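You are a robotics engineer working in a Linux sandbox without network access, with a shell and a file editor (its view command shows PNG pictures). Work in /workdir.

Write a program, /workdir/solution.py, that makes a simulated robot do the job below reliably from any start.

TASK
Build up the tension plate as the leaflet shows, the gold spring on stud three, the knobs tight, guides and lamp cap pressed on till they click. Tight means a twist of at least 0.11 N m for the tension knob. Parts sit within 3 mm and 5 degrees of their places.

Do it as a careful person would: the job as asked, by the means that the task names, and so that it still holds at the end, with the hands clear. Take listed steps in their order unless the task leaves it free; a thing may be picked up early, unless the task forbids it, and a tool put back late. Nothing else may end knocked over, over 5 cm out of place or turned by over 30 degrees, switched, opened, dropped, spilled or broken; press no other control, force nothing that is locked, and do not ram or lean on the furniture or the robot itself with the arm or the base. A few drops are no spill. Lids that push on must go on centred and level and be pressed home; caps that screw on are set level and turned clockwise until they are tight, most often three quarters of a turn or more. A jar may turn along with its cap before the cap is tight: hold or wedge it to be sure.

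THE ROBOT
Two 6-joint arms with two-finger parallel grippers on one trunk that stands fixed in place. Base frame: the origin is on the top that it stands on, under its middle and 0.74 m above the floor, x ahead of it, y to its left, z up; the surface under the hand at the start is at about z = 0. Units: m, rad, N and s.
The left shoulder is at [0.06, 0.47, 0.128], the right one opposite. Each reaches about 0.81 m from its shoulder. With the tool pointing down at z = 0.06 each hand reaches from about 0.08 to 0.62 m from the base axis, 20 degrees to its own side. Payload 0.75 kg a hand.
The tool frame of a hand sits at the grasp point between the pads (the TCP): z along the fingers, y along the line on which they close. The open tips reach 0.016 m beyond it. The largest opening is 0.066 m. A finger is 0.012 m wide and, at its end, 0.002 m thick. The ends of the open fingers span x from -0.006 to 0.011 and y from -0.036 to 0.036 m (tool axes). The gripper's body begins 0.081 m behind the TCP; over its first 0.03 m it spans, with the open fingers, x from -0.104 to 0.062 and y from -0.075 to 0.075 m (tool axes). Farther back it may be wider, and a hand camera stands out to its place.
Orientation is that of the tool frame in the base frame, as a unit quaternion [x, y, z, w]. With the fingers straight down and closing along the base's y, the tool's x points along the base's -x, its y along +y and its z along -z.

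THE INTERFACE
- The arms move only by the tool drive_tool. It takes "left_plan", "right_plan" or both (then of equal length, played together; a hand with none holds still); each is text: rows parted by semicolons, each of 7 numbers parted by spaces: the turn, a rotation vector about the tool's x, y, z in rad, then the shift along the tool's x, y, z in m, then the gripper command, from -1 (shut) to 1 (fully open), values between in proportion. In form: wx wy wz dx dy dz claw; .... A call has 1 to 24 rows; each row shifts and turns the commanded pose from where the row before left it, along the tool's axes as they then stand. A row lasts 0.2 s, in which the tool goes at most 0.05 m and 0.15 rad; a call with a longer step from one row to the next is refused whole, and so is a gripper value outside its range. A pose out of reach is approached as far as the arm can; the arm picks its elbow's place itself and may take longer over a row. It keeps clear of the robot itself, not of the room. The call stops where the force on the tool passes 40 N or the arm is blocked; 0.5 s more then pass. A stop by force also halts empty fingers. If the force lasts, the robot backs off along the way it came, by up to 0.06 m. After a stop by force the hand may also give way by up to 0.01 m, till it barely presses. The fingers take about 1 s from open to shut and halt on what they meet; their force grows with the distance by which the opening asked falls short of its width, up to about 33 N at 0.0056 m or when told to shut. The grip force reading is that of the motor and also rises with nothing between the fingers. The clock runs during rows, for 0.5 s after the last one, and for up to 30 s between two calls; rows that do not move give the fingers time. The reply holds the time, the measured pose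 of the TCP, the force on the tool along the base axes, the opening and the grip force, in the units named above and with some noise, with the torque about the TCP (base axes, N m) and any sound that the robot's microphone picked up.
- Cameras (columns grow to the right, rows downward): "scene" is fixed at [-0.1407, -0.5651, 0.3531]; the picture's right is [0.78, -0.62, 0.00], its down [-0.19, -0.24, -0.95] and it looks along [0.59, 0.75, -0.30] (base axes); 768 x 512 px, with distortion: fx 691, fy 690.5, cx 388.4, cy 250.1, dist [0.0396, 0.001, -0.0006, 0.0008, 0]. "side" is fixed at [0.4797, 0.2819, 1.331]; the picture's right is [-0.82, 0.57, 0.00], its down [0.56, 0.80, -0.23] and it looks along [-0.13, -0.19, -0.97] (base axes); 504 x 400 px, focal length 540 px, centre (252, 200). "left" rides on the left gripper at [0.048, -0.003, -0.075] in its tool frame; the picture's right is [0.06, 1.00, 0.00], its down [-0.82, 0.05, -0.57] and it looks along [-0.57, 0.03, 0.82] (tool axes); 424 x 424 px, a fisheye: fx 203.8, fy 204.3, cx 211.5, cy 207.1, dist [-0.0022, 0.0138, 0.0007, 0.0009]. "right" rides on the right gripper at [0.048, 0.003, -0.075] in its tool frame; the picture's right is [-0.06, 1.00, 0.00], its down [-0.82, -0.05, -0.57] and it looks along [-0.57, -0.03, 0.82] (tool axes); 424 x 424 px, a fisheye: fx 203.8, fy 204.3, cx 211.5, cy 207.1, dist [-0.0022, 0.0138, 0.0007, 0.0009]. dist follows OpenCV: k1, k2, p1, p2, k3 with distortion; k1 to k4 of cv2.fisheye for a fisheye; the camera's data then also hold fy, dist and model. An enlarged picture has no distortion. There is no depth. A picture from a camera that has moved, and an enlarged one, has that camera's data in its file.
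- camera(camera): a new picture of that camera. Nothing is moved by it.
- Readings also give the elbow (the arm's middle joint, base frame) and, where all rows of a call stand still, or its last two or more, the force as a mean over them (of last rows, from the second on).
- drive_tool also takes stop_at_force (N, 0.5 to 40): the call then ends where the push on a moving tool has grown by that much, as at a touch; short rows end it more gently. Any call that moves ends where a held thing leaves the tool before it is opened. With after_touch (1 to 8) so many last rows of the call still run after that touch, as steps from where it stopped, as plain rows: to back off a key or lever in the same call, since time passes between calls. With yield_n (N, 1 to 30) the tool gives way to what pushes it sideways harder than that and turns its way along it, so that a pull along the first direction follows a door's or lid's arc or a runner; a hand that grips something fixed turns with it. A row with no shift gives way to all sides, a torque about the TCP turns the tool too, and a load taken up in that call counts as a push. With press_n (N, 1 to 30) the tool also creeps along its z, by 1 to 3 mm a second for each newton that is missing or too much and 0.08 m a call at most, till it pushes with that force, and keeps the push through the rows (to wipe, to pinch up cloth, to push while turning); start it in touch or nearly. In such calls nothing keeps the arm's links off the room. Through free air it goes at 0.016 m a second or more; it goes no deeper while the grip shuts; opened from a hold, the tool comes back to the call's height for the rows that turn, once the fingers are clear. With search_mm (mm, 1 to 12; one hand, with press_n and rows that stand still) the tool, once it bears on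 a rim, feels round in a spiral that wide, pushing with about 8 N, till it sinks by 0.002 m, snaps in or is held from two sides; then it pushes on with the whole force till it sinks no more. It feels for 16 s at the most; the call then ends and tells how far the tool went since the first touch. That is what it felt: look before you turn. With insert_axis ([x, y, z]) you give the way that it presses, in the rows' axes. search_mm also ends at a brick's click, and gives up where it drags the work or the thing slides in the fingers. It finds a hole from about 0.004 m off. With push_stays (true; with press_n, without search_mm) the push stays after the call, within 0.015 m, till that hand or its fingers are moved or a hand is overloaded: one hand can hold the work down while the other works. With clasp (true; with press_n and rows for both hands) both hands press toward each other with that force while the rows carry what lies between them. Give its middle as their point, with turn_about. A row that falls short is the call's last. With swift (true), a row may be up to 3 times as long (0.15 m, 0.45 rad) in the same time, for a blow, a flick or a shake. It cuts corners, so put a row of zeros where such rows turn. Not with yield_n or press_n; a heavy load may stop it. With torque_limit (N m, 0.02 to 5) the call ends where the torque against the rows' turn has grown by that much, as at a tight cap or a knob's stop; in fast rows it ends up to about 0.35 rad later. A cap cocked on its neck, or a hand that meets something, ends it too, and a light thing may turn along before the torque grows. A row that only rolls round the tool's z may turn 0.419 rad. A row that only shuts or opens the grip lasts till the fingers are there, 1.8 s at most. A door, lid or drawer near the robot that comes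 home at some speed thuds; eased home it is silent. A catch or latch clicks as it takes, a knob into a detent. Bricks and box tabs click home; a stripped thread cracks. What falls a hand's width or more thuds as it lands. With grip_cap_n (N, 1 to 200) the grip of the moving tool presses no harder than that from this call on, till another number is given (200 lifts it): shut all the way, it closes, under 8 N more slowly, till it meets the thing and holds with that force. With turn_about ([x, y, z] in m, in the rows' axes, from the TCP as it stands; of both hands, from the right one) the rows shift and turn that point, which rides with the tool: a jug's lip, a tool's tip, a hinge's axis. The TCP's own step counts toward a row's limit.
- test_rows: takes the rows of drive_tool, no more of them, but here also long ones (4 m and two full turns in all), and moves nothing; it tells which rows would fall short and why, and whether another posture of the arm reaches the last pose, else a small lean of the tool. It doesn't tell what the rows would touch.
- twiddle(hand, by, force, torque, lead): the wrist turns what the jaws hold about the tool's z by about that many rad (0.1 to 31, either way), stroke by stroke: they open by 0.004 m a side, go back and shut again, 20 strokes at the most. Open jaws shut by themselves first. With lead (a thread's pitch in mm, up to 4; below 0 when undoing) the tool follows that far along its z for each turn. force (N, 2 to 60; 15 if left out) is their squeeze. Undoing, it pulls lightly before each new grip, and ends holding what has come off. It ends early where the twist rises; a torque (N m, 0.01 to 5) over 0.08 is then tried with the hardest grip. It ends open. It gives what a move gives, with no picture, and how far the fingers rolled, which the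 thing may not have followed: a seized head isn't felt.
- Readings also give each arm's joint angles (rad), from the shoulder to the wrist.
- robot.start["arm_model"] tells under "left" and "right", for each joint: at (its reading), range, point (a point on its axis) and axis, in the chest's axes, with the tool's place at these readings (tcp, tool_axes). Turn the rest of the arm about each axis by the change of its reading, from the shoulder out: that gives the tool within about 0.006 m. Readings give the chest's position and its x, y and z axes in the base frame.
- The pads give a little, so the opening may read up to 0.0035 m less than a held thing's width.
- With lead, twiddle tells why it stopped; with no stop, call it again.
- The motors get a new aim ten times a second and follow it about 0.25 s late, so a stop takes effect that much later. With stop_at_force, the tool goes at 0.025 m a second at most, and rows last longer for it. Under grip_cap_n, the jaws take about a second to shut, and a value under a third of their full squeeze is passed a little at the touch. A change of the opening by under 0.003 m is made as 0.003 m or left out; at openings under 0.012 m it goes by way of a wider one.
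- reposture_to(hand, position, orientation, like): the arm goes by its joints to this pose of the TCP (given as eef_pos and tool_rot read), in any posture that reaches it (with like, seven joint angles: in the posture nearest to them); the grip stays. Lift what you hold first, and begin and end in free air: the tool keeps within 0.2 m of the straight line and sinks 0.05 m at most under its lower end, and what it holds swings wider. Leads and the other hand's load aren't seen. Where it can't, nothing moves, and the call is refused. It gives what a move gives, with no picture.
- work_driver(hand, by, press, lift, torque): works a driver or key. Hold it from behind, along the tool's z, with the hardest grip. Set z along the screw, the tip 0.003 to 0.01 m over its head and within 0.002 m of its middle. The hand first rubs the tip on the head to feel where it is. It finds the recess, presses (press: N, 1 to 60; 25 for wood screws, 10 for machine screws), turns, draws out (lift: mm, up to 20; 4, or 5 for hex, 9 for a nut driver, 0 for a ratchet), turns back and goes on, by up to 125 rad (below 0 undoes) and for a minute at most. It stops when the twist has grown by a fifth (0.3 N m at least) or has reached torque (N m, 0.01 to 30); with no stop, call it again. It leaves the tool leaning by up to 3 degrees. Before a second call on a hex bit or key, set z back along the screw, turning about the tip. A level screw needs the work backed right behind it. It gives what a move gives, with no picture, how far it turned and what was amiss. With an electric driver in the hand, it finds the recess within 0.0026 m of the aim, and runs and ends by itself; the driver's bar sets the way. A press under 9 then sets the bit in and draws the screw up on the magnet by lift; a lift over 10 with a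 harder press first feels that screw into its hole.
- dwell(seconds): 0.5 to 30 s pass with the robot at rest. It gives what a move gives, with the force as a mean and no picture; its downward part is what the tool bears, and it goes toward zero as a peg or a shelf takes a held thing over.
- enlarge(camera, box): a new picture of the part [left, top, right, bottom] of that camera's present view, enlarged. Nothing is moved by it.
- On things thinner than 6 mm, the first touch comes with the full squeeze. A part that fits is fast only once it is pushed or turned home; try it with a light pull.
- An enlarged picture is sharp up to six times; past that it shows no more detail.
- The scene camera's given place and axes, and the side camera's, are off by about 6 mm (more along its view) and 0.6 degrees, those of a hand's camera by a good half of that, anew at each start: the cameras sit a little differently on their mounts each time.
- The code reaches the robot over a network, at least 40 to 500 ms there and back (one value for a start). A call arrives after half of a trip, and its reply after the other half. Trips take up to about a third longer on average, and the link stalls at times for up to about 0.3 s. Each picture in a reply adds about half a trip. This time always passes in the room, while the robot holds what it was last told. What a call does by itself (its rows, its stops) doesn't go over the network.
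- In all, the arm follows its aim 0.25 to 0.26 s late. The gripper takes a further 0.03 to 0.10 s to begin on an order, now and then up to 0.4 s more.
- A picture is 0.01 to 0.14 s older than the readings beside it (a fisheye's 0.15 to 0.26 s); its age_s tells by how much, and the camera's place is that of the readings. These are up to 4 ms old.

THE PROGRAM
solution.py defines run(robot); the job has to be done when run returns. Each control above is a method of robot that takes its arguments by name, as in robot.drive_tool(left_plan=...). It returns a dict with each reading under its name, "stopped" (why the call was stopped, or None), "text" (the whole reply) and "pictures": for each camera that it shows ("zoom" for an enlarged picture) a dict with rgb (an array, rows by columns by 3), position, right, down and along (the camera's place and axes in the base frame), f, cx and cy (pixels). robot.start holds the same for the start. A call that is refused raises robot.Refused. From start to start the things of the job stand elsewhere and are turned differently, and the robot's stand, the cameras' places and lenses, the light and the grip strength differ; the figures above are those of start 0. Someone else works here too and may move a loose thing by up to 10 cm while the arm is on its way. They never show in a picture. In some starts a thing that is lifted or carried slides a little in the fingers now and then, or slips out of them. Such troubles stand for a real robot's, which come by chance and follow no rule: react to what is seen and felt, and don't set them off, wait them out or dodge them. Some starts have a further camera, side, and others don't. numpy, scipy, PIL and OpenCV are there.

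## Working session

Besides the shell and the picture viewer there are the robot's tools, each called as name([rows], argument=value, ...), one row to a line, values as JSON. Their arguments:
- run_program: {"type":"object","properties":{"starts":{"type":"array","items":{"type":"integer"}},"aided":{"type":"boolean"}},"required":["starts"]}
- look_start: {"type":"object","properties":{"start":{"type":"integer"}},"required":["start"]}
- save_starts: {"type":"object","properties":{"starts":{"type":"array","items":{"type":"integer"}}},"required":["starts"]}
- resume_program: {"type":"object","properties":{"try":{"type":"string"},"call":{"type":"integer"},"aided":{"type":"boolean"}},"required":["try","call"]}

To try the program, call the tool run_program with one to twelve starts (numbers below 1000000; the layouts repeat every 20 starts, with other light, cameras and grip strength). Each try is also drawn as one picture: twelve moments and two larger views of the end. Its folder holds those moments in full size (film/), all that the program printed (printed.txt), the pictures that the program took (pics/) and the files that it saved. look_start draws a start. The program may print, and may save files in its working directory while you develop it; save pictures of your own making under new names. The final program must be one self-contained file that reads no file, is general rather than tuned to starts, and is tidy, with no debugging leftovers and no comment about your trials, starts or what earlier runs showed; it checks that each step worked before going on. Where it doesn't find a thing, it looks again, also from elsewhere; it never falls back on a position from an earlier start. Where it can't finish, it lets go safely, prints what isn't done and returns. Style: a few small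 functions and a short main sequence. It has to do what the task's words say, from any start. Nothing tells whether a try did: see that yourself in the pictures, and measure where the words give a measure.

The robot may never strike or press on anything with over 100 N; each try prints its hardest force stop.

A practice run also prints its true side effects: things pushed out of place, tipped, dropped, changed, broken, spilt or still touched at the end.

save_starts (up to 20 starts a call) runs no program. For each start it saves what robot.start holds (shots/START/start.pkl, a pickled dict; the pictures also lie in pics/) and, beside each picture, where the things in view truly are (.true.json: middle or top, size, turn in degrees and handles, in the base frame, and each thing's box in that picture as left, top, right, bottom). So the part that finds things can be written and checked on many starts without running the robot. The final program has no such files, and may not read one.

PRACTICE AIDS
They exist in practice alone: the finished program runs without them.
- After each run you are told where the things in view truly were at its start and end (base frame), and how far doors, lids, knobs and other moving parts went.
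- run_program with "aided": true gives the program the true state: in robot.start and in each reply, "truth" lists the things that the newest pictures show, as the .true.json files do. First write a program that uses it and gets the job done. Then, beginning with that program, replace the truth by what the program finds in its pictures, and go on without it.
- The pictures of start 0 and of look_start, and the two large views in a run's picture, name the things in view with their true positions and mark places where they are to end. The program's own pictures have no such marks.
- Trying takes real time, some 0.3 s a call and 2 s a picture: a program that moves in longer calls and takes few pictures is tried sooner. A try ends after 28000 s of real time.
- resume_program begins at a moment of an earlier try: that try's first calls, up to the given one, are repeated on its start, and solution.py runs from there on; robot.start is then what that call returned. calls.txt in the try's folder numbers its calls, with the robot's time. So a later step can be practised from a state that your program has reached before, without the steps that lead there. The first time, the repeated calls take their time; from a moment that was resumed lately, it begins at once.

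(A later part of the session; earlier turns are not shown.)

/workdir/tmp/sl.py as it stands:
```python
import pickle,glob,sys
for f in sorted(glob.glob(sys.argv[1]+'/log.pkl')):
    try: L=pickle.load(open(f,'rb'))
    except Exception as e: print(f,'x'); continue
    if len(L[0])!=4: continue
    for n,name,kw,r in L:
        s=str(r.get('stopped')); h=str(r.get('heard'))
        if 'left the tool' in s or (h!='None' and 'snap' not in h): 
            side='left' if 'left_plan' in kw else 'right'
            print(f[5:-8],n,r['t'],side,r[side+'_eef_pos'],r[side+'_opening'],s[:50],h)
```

run_program(starts=[101,102,104,105,106,107,110,112,113,114,117,118])

```text
start 101: the program ran to its end; ended at 2528 s after 1072 calls; force stops 0; side effects: none; picture: runs/030_start101/film.png
truly, at the start (base frame, m): tension plate middle [0.383, 0.142, 0.039], turned -176.0 degrees; felt washer middle [0.29, 0.385, 0.027], turned -1.0 degrees; tension disc middle [0.36, 0.383, 0.029], turned -1.0 degrees; spring seat middle [0.43, 0.382, 0.029], turned -1.0 degrees; spring middle [0.351, -0.211, 0.03], turned -1.0 degrees; felt washer middle [0.289, 0.323, 0.027], turned -1.0 degrees; tension disc middle [0.359, 0.321, 0.029], turned -1.0 degrees; spring seat middle [0.429, 0.32, 0.029], turned -1.0 degrees; spring middle [0.353, -0.087, 0.03], turned -1.0 degrees; felt washer middle [0.288, 0.261, 0.027], turned -1.0 degrees; tension disc middle [0.358, 0.259, 0.029], turned -1.0 degrees; spring seat middle [0.428, 0.258, 0.029], turned -1.0 degrees; spring middle [0.352, -0.149, 0.03], turned -1.0 degrees; tension knob middle [0.423, -0.088, 0.031], turned -1.0 degrees; thread guide middle [0.209, 0.021, 0.012], turned 125.0 degrees; tension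 knob middle [0.422, -0.15, 0.031], turned -1.0 degrees
truly, at the end (base frame, m): tension plate middle [0.384, 0.141, 0.039], turned -176.0 degrees; felt washer middle [0.331, 0.12, 0.032], turned -85.0 degrees; tension disc middle [0.331, 0.12, 0.038], turned -85.0 degrees; spring seat middle [0.331, 0.12, 0.046], turned -102.0 degrees; spring middle [0.274, 0.009, 0.012], turned -151.0 degrees; felt washer middle [0.397, 0.124, 0.032], turned 92.0 degrees; tension disc middle [0.397, 0.124, 0.038], turned 49.0 degrees; spring seat middle [0.397, 0.124, 0.046], turned -87.0 degrees; spring middle [0.464, 0.129, 0.053], turned -26.0 degrees; felt washer middle [0.463, 0.128, 0.032], turned -102.0 degrees; tension disc middle [0.463, 0.128, 0.038], turned -85.0 degrees; spring seat middle [0.463, 0.128, 0.046], turned -85.0 degrees; spring middle [0.351, -0.15, 0.03], turned -1.0 degrees; tension knob middle [0.422, -0.089, 0.031], turned -1.0 degrees; thread guide middle [0.209, 0.02, 0.012], turned 125.0 degrees; tension knob middle [0.421, -0.151, 0.031], turned -1.0 degrees
done: felt washer on stud 1
done: felt washer on stud 2
done: felt washer on stud 3
done: tension disc on stud 1
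done: tension disc on stud 2
done: tension disc on stud 3
done: spring seat on stud 1
done: spring seat on stud 2
done: spring seat on stud 3
done: silver spring on stud 1
silver spring on stud 2: a part slipped out of the left hand
silver spring on stud 2: the fingers missed the silver spring
silver spring on stud 2: the fingers missed the silver spring
silver spring on stud 2: the fingers missed the silver spring
silver spring on stud 2: the fingers missed the silver spring
silver spring on stud 2: the fingers missed the silver spring
silver spring on stud 2: the fingers missed the silver spring
silver spring on stud 2: the fingers missed the silver spring
NOT DONE: silver spring on stud 2
NOT DONE: gold spring on stud 3
NOT DONE: tension knob on stud 1
NOT DONE: tension knob on stud 2
NOT DONE: tension knob on stud 3
NOT DONE: thread guide in hole 1
NOT DONE: thread guide in hole 2
NOT DONE: thread guide in hole 3
NOT DONE: lamp cap

start 102: the program ran to its end; ended at 2906 s after 1544 calls; force stops 0; side effects: none; picture: runs/030_start102/film.png
truly, at the start (base frame, m): tension plate middle [0.326, 0.01, 0.039], turned -87.0 degrees; felt washer middle [0.248, 0.303, 0.027], turned 3.0 degrees; tension disc middle [0.318, 0.307, 0.029], turned 3.0 degrees; spring seat middle [0.388, 0.311, 0.029], turned 3.0 degrees; spring middle [0.354, -0.286, 0.03], turned 3.0 degrees; felt washer middle [0.252, 0.241, 0.027], turned 3.0 degrees; tension disc middle [0.322, 0.245, 0.029], turned 3.0 degrees; spring seat middle [0.392, 0.25, 0.029], turned 3.0 degrees; spring middle [0.346, -0.162, 0.03], turned 3.0 degrees; felt washer middle [0.256, 0.179, 0.027], turned 3.0 degrees; tension disc middle [0.325, 0.184, 0.029], turned 3.0 degrees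; spring seat middle [0.395, 0.188, 0.029], turned 3.0 degrees; spring middle [0.35, -0.224, 0.03], turned 3.0 degrees; tension knob middle [0.416, -0.158, 0.031], turned 3.0 degrees; thread guide middle [0.175, -0.248, 0.006], turned 177.0 degrees; tension knob middle [0.42, -0.22, 0.031], turned 3.0 degrees
truly, at the end (base frame, m): tension plate middle [0.315, 0.015, 0.039], turned -90.0 degrees; felt washer middle [0.333, -0.039, 0.032], turned -36.0 degrees; tension disc middle [0.333, -0.039, 0.038], turned -125.0 degrees; spring seat middle [0.333, -0.039, 0.046], turned -76.0 degrees; spring middle [0.333, 0.027, 0.053], turned -11.0 degrees; felt washer middle [0.334, 0.027, 0.032], turned 3.0 degrees; tension disc middle [0.334, 0.027, 0.038], turned 0.0 degrees; spring seat middle [0.333, 0.027, 0.046], turned 0.0 degrees; spring middle [0.335, 0.093, 0.053], turned 3.0 degrees; felt washer middle [0.334, 0.093, 0.032], turned 3.0 degrees; tension disc middle [0.334, 0.093, 0.038], turned 0.0 degrees; spring seat middle [0.334, 0.092, 0.046], turned 0.0 degrees; spring middle [0.332, -0.039, 0.053], turned -66.0 degrees; tension knob middle [0.333, -0.039, 0.071], turned -24.0 degrees; thread guide middle [0.28, 0.093, 0.034], turned -117.0 degrees; tension knob middle [0.334, 0.093, 0.071], turned 13.0 degrees
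looking round: the fingertips could not be seen
done: felt washer on stud 1
done: felt washer on stud 2
felt washer on stud 3: a part slipped out of the left hand
done: felt washer on stud 3
done: tension disc on stud 1
done: tension disc on stud 2
done: tension disc on stud 3
done: spring seat on stud 1
done: spring seat on stud 2
done: spring seat on stud 3
done: silver spring on stud 1
done: silver spring on stud 2
done: gold spring on stud 3
tension knob on stud 1: the tension knob is no longer where it was
done: tension knob on stud 1
done: tension knob on stud 2
done: tension knob on stud 3
done: thread guide in hole 1
done: thread guide in hole 2
done: thread guide in hole 3
done: lamp cap

start 104: the program ran to its end; ended at 3654 s after 1637 calls; force stops 2, the hardest at 42 N; side effects: none; picture: runs/030_start104/film.png
truly, at the start (base frame, m): tension plate middle [0.355, 0.126, 0.039], turned -5.0 degrees; felt washer middle [0.279, 0.387, 0.027], turned -1.0 degrees; tension disc middle [0.349, 0.386, 0.029], turned -1.0 degrees; spring seat middle [0.419, 0.385, 0.029], turned -1.0 degrees; spring middle [0.34, -0.208, 0.03], turned -1.0 degrees; felt washer middle [0.278, 0.325, 0.027], turned -1.0 degrees; tension disc middle [0.348, 0.324, 0.029], turned -1.0 degrees; spring seat middle [0.418, 0.323, 0.029], turned -1.0 degrees; spring middle [0.342, -0.084, 0.03], turned -1.0 degrees; felt washer middle [0.277, 0.263, 0.027], turned -1.0 degrees; tension disc middle [0.347, 0.262, 0.029], turned -1.0 degrees; spring seat middle [0.417, 0.261, 0.029], turned -1.0 degrees; spring middle [0.341, -0.146, 0.03], turned -1.0 degrees; tension knob middle [0.412, -0.085, 0.031], turned -1.0 degrees; thread guide middle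 [0.499, -0.185, 0.012], turned 129.0 degrees; tension knob middle [0.411, -0.147, 0.031], turned -1.0 degrees
truly, at the end (base frame, m): tension plate middle [0.352, 0.129, 0.039], turned -5.0 degrees; felt washer middle [0.408, 0.143, 0.032], turned 72.0 degrees; tension disc middle [0.407, 0.143, 0.038], turned 67.0 degrees; spring seat middle [0.408, 0.142, 0.046], turned 99.0 degrees; spring middle [0.341, 0.149, 0.053], turned 51.0 degrees; felt washer middle [0.342, 0.148, 0.032], turned 81.0 degrees; tension disc middle [0.342, 0.148, 0.038], turned 42.0 degrees; spring seat middle [0.342, 0.148, 0.046], turned 85.0 degrees; spring middle [0.275, 0.154, 0.053], turned -102.0 degrees; felt washer middle [0.276, 0.153, 0.032], turned 85.0 degrees; tension disc middle [0.276, 0.154, 0.038], turned -98.0 degrees; spring seat middle [0.276, 0.154, 0.046], turned 81.0 degrees; spring middle [0.407, 0.143, 0.053], turned 23.0 degrees; tension knob middle [0.276, 0.154, 0.071], turned 60.0 degrees; thread guide middle [0.337, 0.094, 0.034], turned 76.0 degrees; tension knob middle [0.408, 0.143, 0.071], turned 83.0 degrees
done: felt washer on stud 1
done: felt washer on stud 2
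done: felt washer on stud 3
done: tension disc on stud 1
done: tension disc on stud 2
done: tension disc on stud 3
done: spring seat on stud 1
done: spring seat on stud 2
done: spring seat on stud 3
done: silver spring on stud 1
done: silver spring on stud 2
done: gold spring on stud 3
done: tension knob on stud 1
tension knob on stud 2: a part slipped out of the right hand
done: tension knob on stud 2
done: tension knob on stud 3
done: thread guide in hole 1
thread guide in hole 2: the thread guide does not sit home
thread guide in hole 2: the thread guide does not sit home
done: thread guide in hole 2
thread guide in hole 3: a part slipped out of the right hand
done: thread guide in hole 3
done: lamp cap

start 105: the program ran to its end; ended at 176 s after 110 calls; force stops 0; side effects: none; picture: runs/030_start105/film.png
truly, at the start (base frame, m): tension plate middle [0.39, 0.201, 0.039], turned 78.0 degrees; felt washer middle [0.277, 0.49, 0.027], turned 1.0 degrees; tension disc middle [0.347, 0.491, 0.029], turned 1.0 degrees; spring seat middle [0.417, 0.492, 0.029], turned 1.0 degrees; spring middle [0.355, -0.103, 0.03], turned 1.0 degrees; felt washer middle [0.278, 0.428, 0.027], turned 1.0 degrees; tension disc middle [0.348, 0.429, 0.029], turned 1.0 degrees; spring seat middle [0.418, 0.43, 0.029], turned 1.0 degrees; spring middle [0.353, 0.021, 0.03], turned 1.0 degrees; felt washer middle [0.278, 0.366, 0.027], turned 1.0 degrees; tension disc middle [0.348, 0.367, 0.029], turned 1.0 degrees; spring seat middle [0.418, 0.368, 0.029], turned 1.0 degrees; spring middle [0.354, -0.041, 0.03], turned 1.0 degrees; tension knob middle [0.423, 0.022, 0.031], turned 1.0 degrees; thread guide middle [0.167, 0.172, 0.006], turned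 -40.0 degrees; tension knob middle [0.424, -0.04, 0.031], turned 1.0 degrees
truly, at the end (base frame, m): tension plate middle [0.39, 0.201, 0.039], turned 78.0 degrees; felt washer middle [0.277, 0.49, 0.027], turned 1.0 degrees; tension disc middle [0.347, 0.491, 0.029], turned 1.0 degrees; spring seat middle [0.417, 0.492, 0.029], turned 1.0 degrees; spring middle [0.355, -0.103, 0.03], turned 1.0 degrees; felt washer middle [0.278, 0.428, 0.027], turned 1.0 degrees; tension disc middle [0.348, 0.429, 0.029], turned 1.0 degrees; spring seat middle [0.418, 0.43, 0.029], turned 1.0 degrees; spring middle [0.353, 0.021, 0.03], turned 1.0 degrees; felt washer middle [0.278, 0.366, 0.027], turned 1.0 degrees; tension disc middle [0.348, 0.367, 0.029], turned 1.0 degrees; spring seat middle [0.418, 0.368, 0.029], turned 1.0 degrees; spring middle [0.354, -0.041, 0.03], turned 1.0 degrees; tension knob middle [0.423, 0.022, 0.031], turned 1.0 degrees; thread guide middle [0.167, 0.172, 0.006], turned -40.0 degrees; tension knob middle [0.424, -0.04, 0.031], turned 1.0 degrees
looking round: the fingertips could not be seen
looking round: the fingertips could not be seen
looking round: the fingertips could not be seen
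NOT DONE: felt washer on stud 1
NOT DONE: felt washer on stud 2
NOT DONE: felt washer on stud 3
NOT DONE: tension disc on stud 1
NOT DONE: tension disc on stud 2
NOT DONE: tension disc on stud 3
NOT DONE: spring seat on stud 1
NOT DONE: spring seat on stud 2
NOT DONE: spring seat on stud 3
NOT DONE: silver spring on stud 1
NOT DONE: silver spring on stud 2
NOT DONE: gold spring on stud 3
NOT DONE: tension knob on stud 1
NOT DONE: tension knob on stud 2
NOT DONE: tension knob on stud 3
NOT DONE: thread guide in hole 1
NOT DONE: thread guide in hole 2
NOT DONE: thread guide in hole 3
NOT DONE: lamp cap

start 106: the program ran to its end; ended at 4987 s after 2325 calls; force stops 0; side effects: none; picture: runs/030_start106/film.png
truly, at the start (base frame, m): tension plate middle [0.374, 0.139, 0.039], turned 112.0 degrees; felt washer middle [0.281, 0.44, 0.027], turned 0.0 degrees; tension disc middle [0.351, 0.44, 0.029], turned 0.0 degrees; spring seat middle [0.421, 0.44, 0.029], turned 0.0 degrees; spring middle [0.353, -0.154, 0.03], turned 0.0 degrees; felt washer middle [0.281, 0.378, 0.027], turned 0.0 degrees; tension disc middle [0.351, 0.378, 0.029], turned 0.0 degrees; spring seat middle [0.421, 0.378, 0.029], turned 0.0 degrees; spring middle [0.352, -0.03, 0.03], turned 0.0 degrees; felt washer middle [0.282, 0.316, 0.027], turned 0.0 degrees; tension disc middle [0.352, 0.316, 0.029], turned 0.0 degrees; spring seat middle [0.422, 0.316, 0.029], turned 0.0 degrees; spring middle [0.352, -0.092, 0.03], turned 0.0 degrees; tension knob middle [0.422, -0.03, 0.031], turned 0.0 degrees; thread guide middle [0.19, 0.189, 0.013], turned -164.0 degrees; tension knob middle [0.422, -0.092, 0.031], turned 0.0 degrees
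truly, at the end (base frame, m): tension plate middle [0.368, 0.142, 0.039], turned 110.0 degrees; felt washer middle [0.333, 0.187, 0.032], turned 63.0 degrees; tension disc middle [0.355, 0.125, 0.038], turned 1.0 degrees; spring seat middle [0.333, 0.186, 0.046], turned 169.0 degrees; spring middle [0.356, 0.125, 0.053], turned -90.0 degrees; felt washer middle [0.355, 0.124, 0.032], turned -161.0 degrees; tension disc middle [0.333, 0.187, 0.038], turned -154.0 degrees; spring seat middle [0.356, 0.124, 0.046], turned 5.0 degrees; spring middle [0.378, 0.062, 0.053], turned 27.0 degrees; felt washer middle [0.377, 0.062, 0.032], turned 19.0 degrees; tension disc middle [0.378, 0.063, 0.038], turned 20.0 degrees; spring seat middle [0.378, 0.062, 0.046], turned 19.0 degrees; spring middle [0.332, 0.186, 0.053], turned 102.0 degrees; tension knob middle [0.378, 0.062, 0.071], turned 59.0 degrees; thread guide middle [0.014, 0.201, 0.007], turned -179.0 degrees; tension knob middle [0.355, 0.124, 0.071], turned -138.0 degrees
done: felt washer on stud 1
done: felt washer on stud 2
done: felt washer on stud 3
done: tension disc on stud 1
tension disc on stud 2: a part slipped out of the left hand
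done: tension disc on stud 2
done: tension disc on stud 3
done: spring seat on stud 1
done: spring seat on stud 2
done: spring seat on stud 3
done: silver spring on stud 1
done: silver spring on stud 2
done: gold spring on stud 3
done: tension knob on stud 1
done: tension knob on stud 2
done: tension knob on stud 3
thread guide in hole 1: the fingers missed the thread guide
done: thread guide in hole 1
thread guide in hole 2: the thread guide is not held properly
done: thread guide in hole 2
thread guide in hole 3: no thread guide was found
thread guide in hole 3: no thread guide was found
thread guide in hole 3: no thread guide was found
thread guide in hole 3: no thread guide was found
thread guide in hole 3: no thread guide was found
thread guide in hole 3: no thread guide was found
thread guide in hole 3: no thread guide was found
thread guide in hole 3: no thread guide was found
NOT DONE: thread guide in hole 3
NOT DONE: lamp cap

start 107: the program ran to its end; ended at 5572 s after 2383 calls; force stops 0; side effects: none; picture: runs/030_start107/film.png
truly, at the start (base frame, m): tension plate middle [0.396, 0.079, 0.039], turned 179.0 degrees; felt washer middle [0.287, 0.416, 0.027], turned -2.0 degrees; tension disc middle [0.357, 0.413, 0.029], turned -2.0 degrees; spring seat middle [0.427, 0.411, 0.029], turned -2.0 degrees; spring middle [0.335, -0.18, 0.03], turned -2.0 degrees; felt washer middle [0.285, 0.354, 0.027], turned -2.0 degrees; tension disc middle [0.355, 0.351, 0.029], turned -2.0 degrees; spring seat middle [0.425, 0.349, 0.029], turned -2.0 degrees; spring middle [0.34, -0.056, 0.03], turned -2.0 degrees; felt washer middle [0.283, 0.292, 0.027], turned -2.0 degrees; tension disc middle [0.353, 0.289, 0.029], turned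 -2.0 degrees; spring seat middle [0.423, 0.287, 0.029], turned -2.0 degrees; spring middle [0.338, -0.118, 0.03], turned -2.0 degrees; tension knob middle [0.41, -0.059, 0.031], turned -2.0 degrees; thread guide middle [0.496, -0.143, 0.013], turned 131.0 degrees; tension knob middle [0.408, -0.121, 0.031], turned -2.0 degrees
truly, at the end (base frame, m): tension plate middle [0.396, 0.078, 0.039], turned 179.0 degrees; felt washer middle [0.342, 0.061, 0.032], turned -123.0 degrees; tension disc middle [0.341, 0.061, 0.038], turned 72.0 degrees; spring seat middle [0.408, 0.06, 0.046], turned -125.0 degrees; spring middle [0.335, -0.18, 0.03], turned -2.0 degrees; felt washer middle [0.408, 0.06, 0.032], turned -94.0 degrees; tension disc middle [0.407, 0.06, 0.038], turned -107.0 degrees; spring seat middle [0.421, 0.337, 0.027], turned 23.0 degrees; spring middle [0.34, -0.057, 0.03], turned -2.0 degrees; felt washer middle [0.473, 0.059, 0.032], turned -94.0 degrees; tension disc middle [0.473, 0.059, 0.038], turned -111.0 degrees; spring seat middle [0.473, 0.059, 0.046], turned -94.0 degrees; spring middle [0.338, -0.119, 0.03], turned -2.0 degrees; tension knob middle [0.41, -0.059, 0.031], turned -2.0 degrees; thread guide middle [0.496, -0.142, 0.013], turned 136.0 degrees; tension knob middle [0.408, -0.121, 0.031], turned -2.0 degrees
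done: felt washer on stud 1
done: felt washer on stud 2
felt washer on stud 3: a part slipped out of the left hand
felt washer on stud 3: no felt washer was found
done: felt washer on stud 3
done: tension disc on stud 1
done: tension disc on stud 2
done: tension disc on stud 3
done: spring seat on stud 1
spring seat on stud 2: a part slipped out of the left hand
done: spring seat on stud 2
spring seat on stud 3: no spring seat was found
spring seat on stud 3: no spring seat was found
spring seat on stud 3: no spring seat was found
spring seat on stud 3: no spring seat was found
spring seat on stud 3: no spring seat was found
spring seat on stud 3: no spring seat was found
spring seat on stud 3: no spring seat was found
spring seat on stud 3: no spring seat was found
NOT DONE: spring seat on stud 3
NOT DONE: silver spring on stud 1
NOT DONE: silver spring on stud 2
NOT DONE: gold spring on stud 3
NOT DONE: tension knob on stud 1
NOT DONE: tension knob on stud 2
NOT DONE: tension knob on stud 3
NOT DONE: thread guide in hole 1
NOT DONE: thread guide in hole 2
NOT DONE: thread guide in hole 3
NOT DONE: lamp cap

start 110: the program ran to its end; ended at 1401 s after 532 calls; force stops 0; side effects: none; picture: runs/030_start110/film.png
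truly, at the start (base frame, m): tension plate middle [0.296, 0.009, 0.039], turned 168.0 degrees; felt washer middle [0.257, 0.293, 0.027], turned 1.0 degrees; tension disc middle [0.327, 0.294, 0.029], turned 1.0 degrees; spring seat middle [0.397, 0.295, 0.029], turned 1.0 degrees; spring middle [0.339, -0.3, 0.03], turned 1.0 degrees; felt washer middle [0.259, 0.231, 0.027], turned 1.0 degrees; tension disc middle [0.329, 0.232, 0.029], turned 1.0 degrees; spring seat middle [0.399, 0.233, 0.029], turned 1.0 degrees; spring middle [0.337, -0.176, 0.03], turned 1.0 degrees; felt washer middle [0.26, 0.169, 0.027], turned 1.0 degrees; tension disc middle [0.33, 0.17, 0.029], turned 1.0 degrees; spring seat middle [0.4, 0.171, 0.029], turned 1.0 degrees; spring middle [0.338, -0.238, 0.03], turned 1.0 degrees; tension knob middle [0.407, -0.175, 0.031], turned 1.0 degrees; thread guide middle [0.354, -0.124, 0.013], turned -17.0 degrees; tension knob middle [0.408, -0.237, 0.031], turned 1.0 degrees
truly, at the end (base frame, m): tension plate middle [0.296, 0.009, 0.039], turned 168.0 degrees; felt washer middle [0.24, 0.003, 0.032], turned 79.0 degrees; tension disc middle [0.304, -0.012, 0.038], turned -103.0 degrees; spring seat middle [0.315, 0.128, 0.01], turned 83.0 degrees; spring middle [0.339, -0.3, 0.03], turned 1.0 degrees; felt washer middle [0.304, -0.011, 0.032], turned -99.0 degrees; tension disc middle [0.365, 0.355, 0.008], turned -131.0 degrees; spring seat middle [0.329, 0.201, 0.01], turned -3.0 degrees; spring middle [0.337, -0.176, 0.03], turned 1.0 degrees; felt washer middle [0.369, -0.025, 0.032], turned -84.0 degrees; tension disc middle [0.369, -0.025, 0.038], turned -81.0 degrees; spring seat middle [0.431, 0.158, 0.01], turned 53.0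 degrees; spring middle [0.338, -0.238, 0.03], turned 1.0 degrees; tension knob middle [0.407, -0.175, 0.031], turned 1.0 degrees; thread guide middle [0.354, -0.126, 0.013], turned -103.0 degrees; tension knob middle [0.408, -0.237, 0.031], turned 1.0 degrees
done: felt washer on stud 1
done: felt washer on stud 2
done: felt washer on stud 3
done: tension disc on stud 1
tension disc on stud 2: a part slipped out of the left hand
done: tension disc on stud 2
tension disc on stud 3: something stands in the way of the fingers beside the tension disc
tension disc on stud 3: something stands in the way of the fingers beside the tension disc
tension disc on stud 3: the plate can not be found again
tension disc on stud 3: the plate can not be found again
tension disc on stud 3: the plate can not be found again
tension disc on stud 3: the plate can not be found again
tension disc on stud 3: the plate can not be found again
tension disc on stud 3: the plate can not be found again
NOT DONE: tension disc on stud 3
NOT DONE: spring seat on stud 1
NOT DONE: spring seat on stud 2
NOT DONE: spring seat on stud 3
NOT DONE: silver spring on stud 1
NOT DONE: silver spring on stud 2
NOT DONE: gold spring on stud 3
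NOT DONE: tension knob on stud 1
NOT DONE: tension knob on stud 2
NOT DONE: tension knob on stud 3
NOT DONE: thread guide in hole 1
NOT DONE: thread guide in hole 2
NOT DONE: thread guide in hole 3
NOT DONE: lamp cap

start 112: the program ran to its end; ended at 907 s after 438 calls; force stops 0; side effects: none; picture: runs/030_start112/film.png
truly, at the start (base frame, m): tension plate middle [0.321, 0.142, 0.039], turned 9.0 degrees; felt washer middle [0.26, 0.392, 0.027], turned 3.0 degrees; tension disc middle [0.33, 0.396, 0.029], turned 3.0 degrees; spring seat middle [0.4, 0.399, 0.029], turned 3.0 degrees; spring middle [0.359, -0.197, 0.03], turned 3.0 degrees; felt washer middle [0.263, 0.33, 0.027], turned 3.0 degrees; tension disc middle [0.333, 0.334, 0.029], turned 3.0 degrees; spring seat middle [0.403, 0.337, 0.029], turned 3.0 degrees; spring middle [0.353, -0.074, 0.03], turned 3.0 degrees; felt washer middle [0.266, 0.268, 0.027], turned 3.0 degrees; tension disc middle [0.336, 0.272, 0.029], turned 3.0 degrees; spring seat middle [0.406, 0.275, 0.029], turned 3.0 degrees; spring middle [0.356, -0.136, 0.03], turned 3.0 degrees; tension knob middle [0.423, -0.07, 0.031], turned 3.0 degrees; thread guide middle [0.504, 0.087, 0.013], turned 38.0 degrees; tension knob middle [0.426, -0.132, 0.031], turned 3.0 degrees
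truly, at the end (base frame, m): tension plate middle [0.321, 0.142, 0.039], turned 9.0 degrees; felt washer middle [0.306, 0.158, 0.032], turned 104.0 degrees; tension disc middle [0.317, 0.389, 0.029], turned 5.0 degrees; spring seat middle [0.386, 0.395, 0.029], turned 5.0 degrees; spring middle [0.359, -0.198, 0.03], turned 3.0 degrees; felt washer middle [0.263, 0.287, 0.018], turned 108.0 degrees; tension disc middle [0.322, 0.327, 0.029], turned 5.0 degrees; spring seat middle [0.392, 0.333, 0.029], turned 5.0 degrees; spring middle [0.353, -0.074, 0.03], turned 3.0 degrees; felt washer middle [0.241, 0.147, 0.032], turned 104.0 degrees; tension disc middle [0.328, 0.265, 0.029], turned 5.0 degrees; spring seat middle [0.397, 0.271, 0.029], turned 5.0 degrees; spring middle [0.356, -0.136, 0.03], turned 3.0 degrees; tension knob middle [0.423, -0.07, 0.031], turned 3.0 degrees; thread guide middle [0.504, 0.088, 0.013], turned 126.0 degrees; tension knob middle [0.426, -0.132, 0.031], turned 3.0 degrees
done: felt washer on stud 1
felt washer on stud 2: a part slipped out of the left hand
done: felt washer on stud 2
felt washer on stud 3: something stands in the way of the fingers beside the felt washer
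felt washer on stud 3: something stands in the way of the fingers beside the felt washer
felt washer on stud 3: something stands in the way of the fingers beside the felt washer
felt washer on stud 3: something stands in the way of the fingers beside the felt washer
felt washer on stud 3: something stands in the way of the fingers beside the felt washer
felt washer on stud 3: something stands in the way of the fingers beside the felt washer
felt washer on stud 3: something stands in the way of the fingers beside the felt washer
felt washer on stud 3: something stands in the way of the fingers beside the felt washer
NOT DONE: felt washer on stud 3
NOT DONE: tension disc on stud 1
NOT DONE: tension disc on stud 2
NOT DONE: tension disc on stud 3
NOT DONE: spring seat on stud 1
NOT DONE: spring seat on stud 2
NOT DONE: spring seat on stud 3
NOT DONE: silver spring on stud 1
NOT DONE: silver spring on stud 2
NOT DONE: gold spring on stud 3
NOT DONE: tension knob on stud 1
NOT DONE: tension knob on stud 2
NOT DONE: tension knob on stud 3
NOT DONE: thread guide in hole 1
NOT DONE: thread guide in hole 2
NOT DONE: thread guide in hole 3
NOT DONE: lamp cap

start 113: the program ran to its end; ended at 2671 s after 1419 calls; force stops 1, the hardest at 40 N; side effects: none; picture: runs/030_start113/film.png
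truly, at the start (base frame, m): tension plate middle [0.337, 0.054, 0.039], turned -91.0 degrees; felt washer middle [0.283, 0.352, 0.027], turned -1.0 degrees; tension disc middle [0.353, 0.351, 0.029], turned -1.0 degrees; spring seat middle [0.423, 0.349, 0.029], turned -1.0 degrees; spring middle [0.34, -0.243, 0.03], turned -1.0 degrees; felt washer middle [0.282, 0.29, 0.027], turned -1.0 degrees; tension disc middle [0.352, 0.289, 0.029], turned -1.0 degrees; spring seat middle [0.422, 0.287, 0.029], turned -1.0 degrees; spring middle [0.343, -0.119, 0.03], turned -1.0 degrees; felt washer middle [0.281, 0.228, 0.027], turned -1.0 degrees; tension disc middle [0.351, 0.227, 0.029], turned -1.0 degrees; spring seat middle [0.421, 0.225, 0.029], turned -1.0 degrees; spring middle [0.342, -0.181, 0.03], turned -1.0 degrees; tension knob middle [0.413, -0.121, 0.031], turned -1.0 degrees; thread guide middle [0.484, -0.279, 0.013], turned 98.0 degrees; tension knob middle [0.412, -0.183, 0.031], turned -1.0 degrees
truly, at the end (base frame, m): tension plate middle [0.334, 0.057, 0.039], turned -91.0 degrees; felt washer middle [0.351, 0.003, 0.032], turned -120.0 degrees; tension disc middle [0.351, 0.002, 0.038], turned -1.0 degrees; spring seat middle [0.351, 0.002, 0.046], turned -136.0 degrees; spring middle [0.352, 0.068, 0.053], turned -81.0 degrees; felt washer middle [0.352, 0.069, 0.032], turned 178.0 degrees; tension disc middle [0.352, 0.068, 0.038], turned 180.0 degrees; spring seat middle [0.352, 0.068, 0.046], turned 72.0 degrees; spring middle [0.352, 0.135, 0.053], turned 180.0 degrees; felt washer middle [0.353, 0.135, 0.032], turned 178.0 degrees; tension disc middle [0.353, 0.135, 0.038], turned -180.0 degrees; spring seat middle [0.353,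 0.135, 0.046], turned 149.0 degrees; spring middle [0.351, 0.002, 0.053], turned 14.0 degrees; tension knob middle [0.353, 0.134, 0.071], turned 117.0 degrees; thread guide middle [0.297, 0.003, 0.033], turned -16.0 degrees; tension knob middle [0.352, 0.068, 0.071], turned -87.0 degrees
done: felt washer on stud 1
done: felt washer on stud 2
done: felt washer on stud 3
done: tension disc on stud 1
done: tension disc on stud 2
done: tension disc on stud 3
done: spring seat on stud 1
done: spring seat on stud 2
done: spring seat on stud 3
done: silver spring on stud 1
done: silver spring on stud 2
done: gold spring on stud 3
done: tension knob on stud 1
done: tension knob on stud 2
done: tension knob on stud 3
done: thread guide in hole 1
done: thread guide in hole 2
thread guide in hole 3: the thread guide is not held properly
thread guide in hole 3: the thread guide is not held properly
done: thread guide in hole 3
done: lamp cap

start 114: the program ran to its end; ended at 5495 s after 2743 calls; force stops 0; side effects: none; picture: runs/030_start114/film.png
truly, at the start (base frame, m): tension plate middle [0.345, 0.1, 0.039], turned -90.0 degrees; felt washer middle [0.285, 0.397, 0.027], turned 0.0 degrees; tension disc middle [0.355, 0.397, 0.029], turned 0.0 degrees; spring seat middle [0.425, 0.397, 0.029], turned 0.0 degrees; spring middle [0.355, -0.197, 0.03], turned 0.0 degrees; felt washer middle [0.285, 0.335, 0.027], turned 0.0 degrees; tension disc middle [0.355, 0.335, 0.029], turned 0.0 degrees; spring seat middle [0.425, 0.335, 0.029], turned 0.0 degrees; spring middle [0.355, -0.073, 0.03], turned 0.0 degrees; felt washer middle [0.285, 0.273, 0.027], turned 0.0 degrees; tension disc middle [0.355, 0.273, 0.029], turned 0.0 degrees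; spring seat middle [0.425, 0.273, 0.029], turned 0.0 degrees; spring middle [0.355, -0.135, 0.03], turned 0.0 degrees; tension knob middle [0.425, -0.073, 0.031], turned 0.0 degrees; thread guide middle [0.499, 0.137, 0.012], turned -129.0 degrees; tension knob middle [0.425, -0.135, 0.031], turned 0.0 degrees
truly, at the end (base frame, m): tension plate middle [0.344, 0.101, 0.039], turned -90.0 degrees; felt washer middle [0.362, 0.048, 0.032], turned -22.0 degrees; tension disc middle [0.362, 0.047, 0.038], turned 142.0 degrees; spring seat middle [0.362, 0.047, 0.046], turned 165.0 degrees; spring middle [0.361, 0.114, 0.053], turned -141.0 degrees; felt washer middle [0.362, 0.114, 0.032], turned 1.0 degrees; tension disc middle [0.362, 0.113, 0.038], turned -105.0 degrees; spring seat middle [0.362, 0.113, 0.046], turned 0.0 degrees; spring middle [0.361, 0.179, 0.053], turned -134.0 degrees; felt washer middle [0.361, 0.179, 0.032], turned -179.0 degrees; tension disc middle [0.361, 0.179, 0.038], turned -179.0 degrees; spring seat middle [0.361, 0.179, 0.046], turned -179.0 degrees; spring middle [0.362, 0.049, 0.053], turned 31.0 degrees; tension knob middle [0.361, 0.179, 0.071], turned 121.0 degrees; thread guide middle [0.307, 0.179, 0.034], turned -30.0 degrees; tension knob middle [0.362, 0.047, 0.071], turned -64.0 degrees
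done: felt washer on stud 1
done: felt washer on stud 2
done: felt washer on stud 3
done: tension disc on stud 1
done: tension disc on stud 2
tension disc on stud 3: a part slipped out of the left hand
done: tension disc on stud 3
done: spring seat on stud 1
done: spring seat on stud 2
done: spring seat on stud 3
done: silver spring on stud 1
done: silver spring on stud 2
done: gold spring on stud 3
done: tension knob on stud 1
done: tension knob on stud 2
done: tension knob on stud 3
done: thread guide in hole 1
thread guide in hole 2: the thread guide is not held properly
thread guide in hole 2: something stands in the way of the fingers beside the thread guide
done: thread guide in hole 2
thread guide in hole 3: no thread guide was found
thread guide in hole 3: no thread guide was found
thread guide in hole 3: no thread guide was found
thread guide in hole 3: no thread guide was found
thread guide in hole 3: no thread guide was found
thread guide in hole 3: no thread guide was found
thread guide in hole 3: no thread guide was found
thread guide in hole 3: no thread guide was found
NOT DONE: thread guide in hole 3
NOT DONE: lamp cap

start 117: the program ran to its end; ended at 2936 s after 1409 calls; force stops 0; side effects: none; picture: runs/030_start117/film.png
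truly, at the start (base frame, m): tension plate middle [0.336, 0.221, 0.039], turned -18.0 degrees; felt washer middle [0.287, 0.483, 0.027], turned -1.0 degrees; tension disc middle [0.357, 0.482, 0.029], turned -1.0 degrees; spring seat middle [0.427, 0.481, 0.029], turned -1.0 degrees; spring middle [0.35, -0.112, 0.03], turned -1.0 degrees; felt washer middle [0.286, 0.421, 0.027], turned -1.0 degrees; tension disc middle [0.356, 0.42, 0.029], turned -1.0 degrees; spring seat middle [0.426, 0.419, 0.029], turned -1.0 degrees; spring middle [0.351, 0.012, 0.03], turned -1.0 degrees; felt washer middle [0.285, 0.359, 0.027], turned -1.0 degrees; tension disc middle [0.355, 0.358, 0.029], turned -1.0 degrees; spring seat middle [0.425, 0.357, 0.029], turned -1.0 degrees; spring middle [0.351, -0.05, 0.03], turned -1.0 degrees; tension knob middle [0.421, 0.011, 0.031], turned -1.0 degrees; thread guide middle [0.491, 0.181, 0.013], turned -166.0 degrees; tension knob middle [0.421, -0.051, 0.031], turned -1.0 degrees
truly, at the end (base frame, m): tension plate middle [0.334, 0.227, 0.039], turned -17.0 degrees; felt washer middle [0.39, 0.228, 0.032], turned -89.0 degrees; tension disc middle [0.39, 0.229, 0.038], turned 36.0 degrees; spring seat middle [0.39, 0.228, 0.046], turned 36.0 degrees; spring middle [0.327, 0.249, 0.053], turned 72.0 degrees; felt washer middle [0.327, 0.248, 0.032], turned 55.0 degrees; tension disc middle [0.327, 0.248, 0.038], turned 59.0 degrees; spring seat middle [0.327, 0.248, 0.046], turned 56.0 degrees; spring middle [0.264, 0.267, 0.053], turned -124.0 degrees; felt washer middle [0.265, 0.268, 0.032], turned -102.0 degrees; tension disc middle [0.265, 0.268, 0.038], turned -100.0 degrees; spring seat middle [0.264, 0.268, 0.046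], turned 61.0 degrees; spring middle [0.392, 0.228, 0.053], turned -64.0 degrees; tension knob middle [0.265, 0.268, 0.071], turned -139.0 degrees; thread guide middle [0.248, 0.216, 0.034], turned 41.0 degrees; tension knob middle [0.328, 0.248, 0.071], turned 54.0 degrees
done: felt washer on stud 1
done: felt washer on stud 2
done: felt washer on stud 3
done: tension disc on stud 1
done: tension disc on stud 2
done: tension disc on stud 3
done: spring seat on stud 1
done: spring seat on stud 2
done: spring seat on stud 3
done: silver spring on stud 1
done: silver spring on stud 2
done: gold spring on stud 3
done: tension knob on stud 1
done: tension knob on stud 2
done: tension knob on stud 3
done: thread guide in hole 1
done: thread guide in hole 2
done: thread guide in hole 3
done: lamp cap

start 118: the program ran to its end; ended at 95 s after 62 calls; force stops 0; side effects: none; picture: runs/030_start118/film.png
truly, at the start (base frame, m): tension plate middle [0.329, 0.216, 0.039], turned -90.0 degrees; felt washer middle [0.269, 0.513, 0.027], turned 0.0 degrees; tension disc middle [0.339, 0.513, 0.029], turned 0.0 degrees; spring seat middle [0.409, 0.513, 0.029], turned 0.0 degrees; spring middle [0.339, -0.081, 0.03], turned 0.0 degrees; felt washer middle [0.269, 0.451, 0.027], turned 0.0 degrees; tension disc middle [0.339, 0.451, 0.029], turned 0.0 degrees; spring seat middle [0.409, 0.451, 0.029], turned 0.0 degrees; spring middle [0.339, 0.043, 0.03], turned 0.0 degrees; felt washer middle [0.269, 0.389, 0.027], turned 0.0 degrees; tension disc middle [0.339, 0.389, 0.029], turned 0.0 degrees; spring seat middle [0.409, 0.389, 0.029], turned 0.0 degrees; spring middle [0.339, -0.019, 0.03], turned 0.0 degrees; tension knob middle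 [0.409, 0.043, 0.031], turned 0.0 degrees; thread guide middle [0.421, 0.111, 0.013], turned 96.0 degrees; tension knob middle [0.409, -0.019, 0.031], turned 0.0 degrees
truly, at the end (base frame, m): tension plate middle [0.329, 0.216, 0.039], turned -90.0 degrees; felt washer middle [0.269, 0.513, 0.027], turned 0.0 degrees; tension disc middle [0.339, 0.513, 0.029], turned 0.0 degrees; spring seat middle [0.409, 0.513, 0.029], turned 0.0 degrees; spring middle [0.339, -0.081, 0.03], turned 0.0 degrees; felt washer middle [0.269, 0.451, 0.027], turned 0.0 degrees; tension disc middle [0.339, 0.451, 0.029], turned 0.0 degrees; spring seat middle [0.409, 0.451, 0.029], turned 0.0 degrees; spring middle [0.339, 0.043, 0.03], turned 0.0 degrees; felt washer middle [0.269, 0.389, 0.027], turned 0.0 degrees; tension disc middle [0.339, 0.389, 0.029], turned 0.0 degrees; spring seat middle [0.409, 0.389, 0.029], turned 0.0 degrees; spring middle [0.339, -0.019, 0.03], turned 0.0 degrees; tension knob middle [0.409, 0.043, 0.031], turned 0.0 degrees; thread guide middle [0.421, 0.111, 0.013], turned 96.0 degrees; tension knob middle [0.409, -0.019, 0.031], turned 0.0 degrees
looking round: the fingertips could not be seen
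looking round: the fingertips could not be seen
looking round: the fingertips could not be seen
NOT DONE: felt washer on stud 1
NOT DONE: felt washer on stud 2
NOT DONE: felt washer on stud 3
NOT DONE: tension disc on stud 1
NOT DONE: tension disc on stud 2
NOT DONE: tension disc on stud 3
NOT DONE: spring seat on stud 1
NOT DONE: spring seat on stud 2
NOT DONE: spring seat on stud 3
NOT DONE: silver spring on stud 1
NOT DONE: silver spring on stud 2
NOT DONE: gold spring on stud 3
NOT DONE: tension knob on stud 1
NOT DONE: tension knob on stud 2
NOT DONE: tension knob on stud 3
NOT DONE: thread guide in hole 1
NOT DONE: thread guide in hole 2
NOT DONE: thread guide in hole 3
NOT DONE: lamp cap
```

```bash
cd /workdir && python3 tmp/sl.py 'runs/030*'; for s in 101 102 104 106 107 110 112 113 114 117; do echo == $s; grep -B5 -E 'TROUBLE.*(slipped|not held)' runs/030_start$s/dbg.txt | cut -c1-170; done
```

```text
030_start101 562 1264.6 left [0.2984, 0.0326, 0.1255] 0.0 stopped in row 4 (left hand): the held thing left  None
030_start102 221 420.0 left [0.2723, 0.2367, 0.1269] 0.0 stopped in row 7 (left hand): the held thing left  thud
030_start102 1110 2123.6 right [0.3499, -0.0493, 0.0868] 0.0 stopped in row 9 (right hand): the held thing left None
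030_start104 802 1762.0 right [0.1353, 0.0099, 0.0571] 0.0 stopped in row 9 (right hand): the held thing left None
030_start104 1431 3212.6 right [0.2278, -0.2087, 0.2028] 0.0 stopped in row 13 (right hand): the held thing lef thud
030_start106 262 538.2 left [0.3407, 0.3805, 0.0874] 0.0 stopped in row 9 (left hand): the held thing left  None
030_start107 200 493.0 left [0.295, 0.3376, 0.1228] 0.0073 stopped in row 10 (left hand): the held thing left None
030_start107 622 1373.5 left [0.4139, 0.3504, 0.0871] 0.0 stopped in row 8 (left hand): the held thing left  None
030_start110 272 646.3 left [0.3208, 0.1988, 0.1233] 0.0 stopped in row 11 (left hand): the held thing left thud
030_start110 404 954.0 left [0.3993, 0.186, 0.215] 0.0524 None thud
030_start110 406 960.6 left [0.3534, 0.0329, 0.1768] 0.0595 None thud
030_start112 144 319.8 left [0.2736, 0.2906, 0.1255] 0.0 stopped in row 19 (left hand): the held thing left thud
030_start114 303 551.8 left [0.3513, 0.3952, 0.0878] 0.0 stopped in row 9 (left hand): the held thing left  None
== 101
[550 1242]  route 0.0 left 0 left 0 least 0.0
[552 1247]   grasp left lean 0 stretch 0.527 moved [-0.09 -0.36 -0.3 ] 0.54
[558 1257]    at [-0.83  0.87 -1.64] False
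[561 1262]    load silver spring [ 3.6   0.48 23.86] change [ 0.81  0.48 -0.12  0.73 -0.56 -0.  ] 0.66 0.0115
[561 1262]   insert left cost 0.5 stretch 0.529 lean 1
[562 1265] TROUBLE silver spring on stud 2 a part slipped out of the left hand
== 102
[210 402]  route 8.2 left 15 left 15 least 0.7
[212 407]   grasp left lean 15 stretch 0.266 moved [0.2  0.18 0.02] 0.87
[217 413]    at [ 0.36 -0.59 -0.23] False
[220 418]    load felt washer [ 4.89 -0.11 15.81] change [-1.4  -0.1  -0.06  0.16 -0.69 -0.  ] 0.77 0.0233
[220 418]   insert left cost 13.4 stretch 0.577 lean 16
[221 420] TROUBLE felt washer on stud 3 a part slipped out of the left hand
== 104
[784 1714]  route 16.0 right 35 right 35 least 0.1
[786 1718]  relay 12 7.1 right 0 0 [0.   0.   1.   0.14 0.   0.01]
[790 1734]   grasp right lean 0 stretch 0.48 moved [-0.29  0.36 -0.11] 0.56
[796 1744]    at [-0.2  -1.26 -1.79] False
[799 1748]    load tension knob [ 3.05  0.68 19.03] change [ 0.42  0.68 -0.22  0.37  0.18  0.  ] 0.72 0.0222
[802 1762] TROUBLE tension knob on stud 2 a part slipped out of the right hand
--
[1419 3187] measured thread guide spot [ 236.93 -275.57   20.  ] foot [ 224.59 -277.76    9.1 ] axis [ 1.    0.06 -0.02] [0.24 0.59]
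[1419 3187]  route 2.0 right -90 left 0 least 1.9
[1422 3196]   grasp right lean 0 stretch 0.273 moved [-0.07  0.04 -0.08] 0.77
[1427 3204]    at [-0.14  0.41  0.15] False
[1430 3209]    load thread guide [ 4.15 -0.86 11.66] change [-0.36 -0.86  0.59  0.3   0.33  0.  ] 0.39 0.0047
[1431 3213] TROUBLE thread guide in hole 3 a part slipped out of the right hand
== 106
[248 511] DONE; next tension disc on stud 2 real 536 cpu 19
[253 523] measured tension disc spot [352.46 375.03  20.  ] foot [349.11 380.25  25.26] axis [-0.03  0.02  1.  ] [0.67 0.13]
[253 523]  route 0.0 left 0 left 0 least 0.0
[255 526]   grasp left lean 0 stretch 0.32 moved [ 0.27 -0.17 -0.15] 0.81
[260 534]    at [ 0.1  -0.29 -0.86] False
[262 538] TROUBLE tension disc on stud 2 a part slipped out of the left hand
--
[1259 2711] measured thread guide spot [ 307.28 -258.3    20.  ] foot [ 297.28 -262.6     9.99] axis [0.95 0.3  0.01] [0.23 0.71]
[1259 2711]  route 0.1 right -90 left 0 least 0.1
[1262 2720]   grasp right lean 0 stretch 0.333 moved [-0.23  0.23 -0.35] 0.85
[1267 2728]    at [-0.21 -0.16 -0.52] False
[1270 2732]    load thread guide [ 3.45 -2.09 10.85] change [-0.45 -2.09  0.57 -0.68 -0.22  0.  ] 0.19 0.0046
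[1270 2732] TROUBLE thread guide in hole 2 the thread guide is not held properly
== 107
[189 475]  route 0.1 left 0 left 0 least 0.1
[191 478]   grasp left lean 0 stretch 0.264 moved [ 0.18 -0.08 -0.32] 0.78
[196 485]    at [ 0.12 -0.37  0.35] False
[199 490]    load felt washer [ 3.77  0.27 14.85] change [-0.    0.27 -0.41 -0.24  0.86  0.  ] 0.74 0.0238
[199 490]   insert left cost 0.8 stretch 0.531 lean 1
[200 493] TROUBLE felt washer on stud 3 a part slipped out of the left hand
--
[608 1346] DONE; next spring seat on stud 2 real 1317 cpu 42
[613 1358] measured spring seat spot [435.18 341.24  20.  ] foot [427.43 345.42  27.05] axis [ 0. -0.  1.] [0.81 0.73]
[613 1358]  route 2.8 left 0 left 0 least 1.8
[615 1362]   grasp left lean 0 stretch 0.402 moved [-0.1  -0.26 -0.33] 0.74
[620 1369]    at [ 0.29 -0.26 -0.44] False
[622 1374] TROUBLE spring seat on stud 2 a part slipped out of the left hand
== 110
[261 626]  route 2.6 left 0 left 0 least 0.7
[263 630]   grasp left lean 0 stretch 0.373 moved [ 0.22 -0.07 -0.26] 0.78
[268 638]    at [-0.41 -0.16 -0.23] False
[271 643]    load tension disc [ 3.11 -0.1  14.65] change [ 0.14 -0.09 -0.18 -0.16  0.01  0.  ] 0.75 0.0296
[271 643]   insert left cost 3.9 stretch 0.566 lean 0
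[272 646] TROUBLE tension disc on stud 2 a part slipped out of the left hand
== 112
[133 301]  route 0.0 left 0 left 0 least 0.0
[135 304]   grasp left lean 0 stretch 0.269 moved [ 0.14  0.01 -0.23] 0.85
[140 310]    at [-0.22 -0.65 -0.15] False
[143 315]    load felt washer [ 4.09  0.55 14.1 ] change [0.06 0.54 0.04 0.23 0.51 0.  ] 0.85 0.025
[143 315]   insert left cost 0.9 stretch 0.433 lean 1
[144 320] TROUBLE felt washer on stud 2 a part slipped out of the left hand
== 113
[1188 2216] measured thread guide spot [ 485.83 -274.33   20.  ] foot [ 483.76 -259.58   16.21] axis [ 0.14 -0.99  0.02] [0.11 0.73]
[1188 2216]  route 7.2 right -95 left 0 least 7.2
[1191 2224]   grasp right lean 16 stretch 0.437 moved [ 0.27 -0.1   0.18] 0.56
[1196 2230]    at [-0.15  0.56 -0.27] False
[1199 2234]    load thread guide [ 2.64  0.08 13.3 ] change [-0.8   0.08  1.13  0.57 -0.34  0.  ] 0.21 0.0046
[1199 2234] TROUBLE thread guide in hole 3 the thread guide is not held properly
--
[1229 2316] measured thread guide spot [225.13 -46.02  14.96] foot [230.48 -59.63  15.49] axis [-0.5   0.86 -0.01] [0.17 0.64]
[1229 2316]  route 1.9 right -90 left 0 least 1.9
[1233 2328]   grasp right lean 0 stretch 0.458 moved [-0.6   0.06 -0.16] 0.68
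[1238 2334]    at [ 0.41 -0.57  0.09] False
[1241 2338]    load thread guide [ 3.81 -1.87 11.89] change [ 0.08 -1.87 -0.18  0.01 -0.19 -0.  ] 0.22 0.0046
[1241 2338] TROUBLE thread guide in hole 3 the thread guide is not held properly
== 114
[289 526] DONE; next tension disc on stud 3 real 491 cpu 22
[294 538] measured tension disc spot [356.02 394.89  20.  ] foot [353.99 398.1   26.  ] axis [ 0.   -0.01  1.  ] [0.73 0.37]
[294 538]  route 1.5 left 0 left 0 least 1.5
[296 542]   grasp left lean 0 stretch 0.322 moved [-0.06  0.27 -0.14] 0.76
[301 548]    at [-0.36 -0.36 -0.11] False
[303 552] TROUBLE tension disc on stud 3 a part slipped out of the left hand
--
[1331 2600]    load thread guide [ 3.56  0.46 29.43] change [-0.46  0.46 -0.12  0.1   0.6   0.  ] 0.29 0.0114
[1331 2600]   insert left cost 0.2 stretch 0.46 lean 0
[1335 2612]    plate [ 0.44 -0.5   0.29  0.69 -0.68 -0.38] [0.85 0.97 0.19 0.35] 1.0
[1337 2613]    plate [-0.23  0.17  0.22  0.12 -0.79  1.  ] [0.92 0.81 0.08 0.3 ] 0.76
[1338 2613]    load thread guide [ 3.9   1.01 29.46] change [-0.35  0.54 -0.02  0.33  0.42  0.  ] 0.18 0.0114
[1338 2613] TROUBLE thread guide in hole 2 the thread guide is not held properly
== 117
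```

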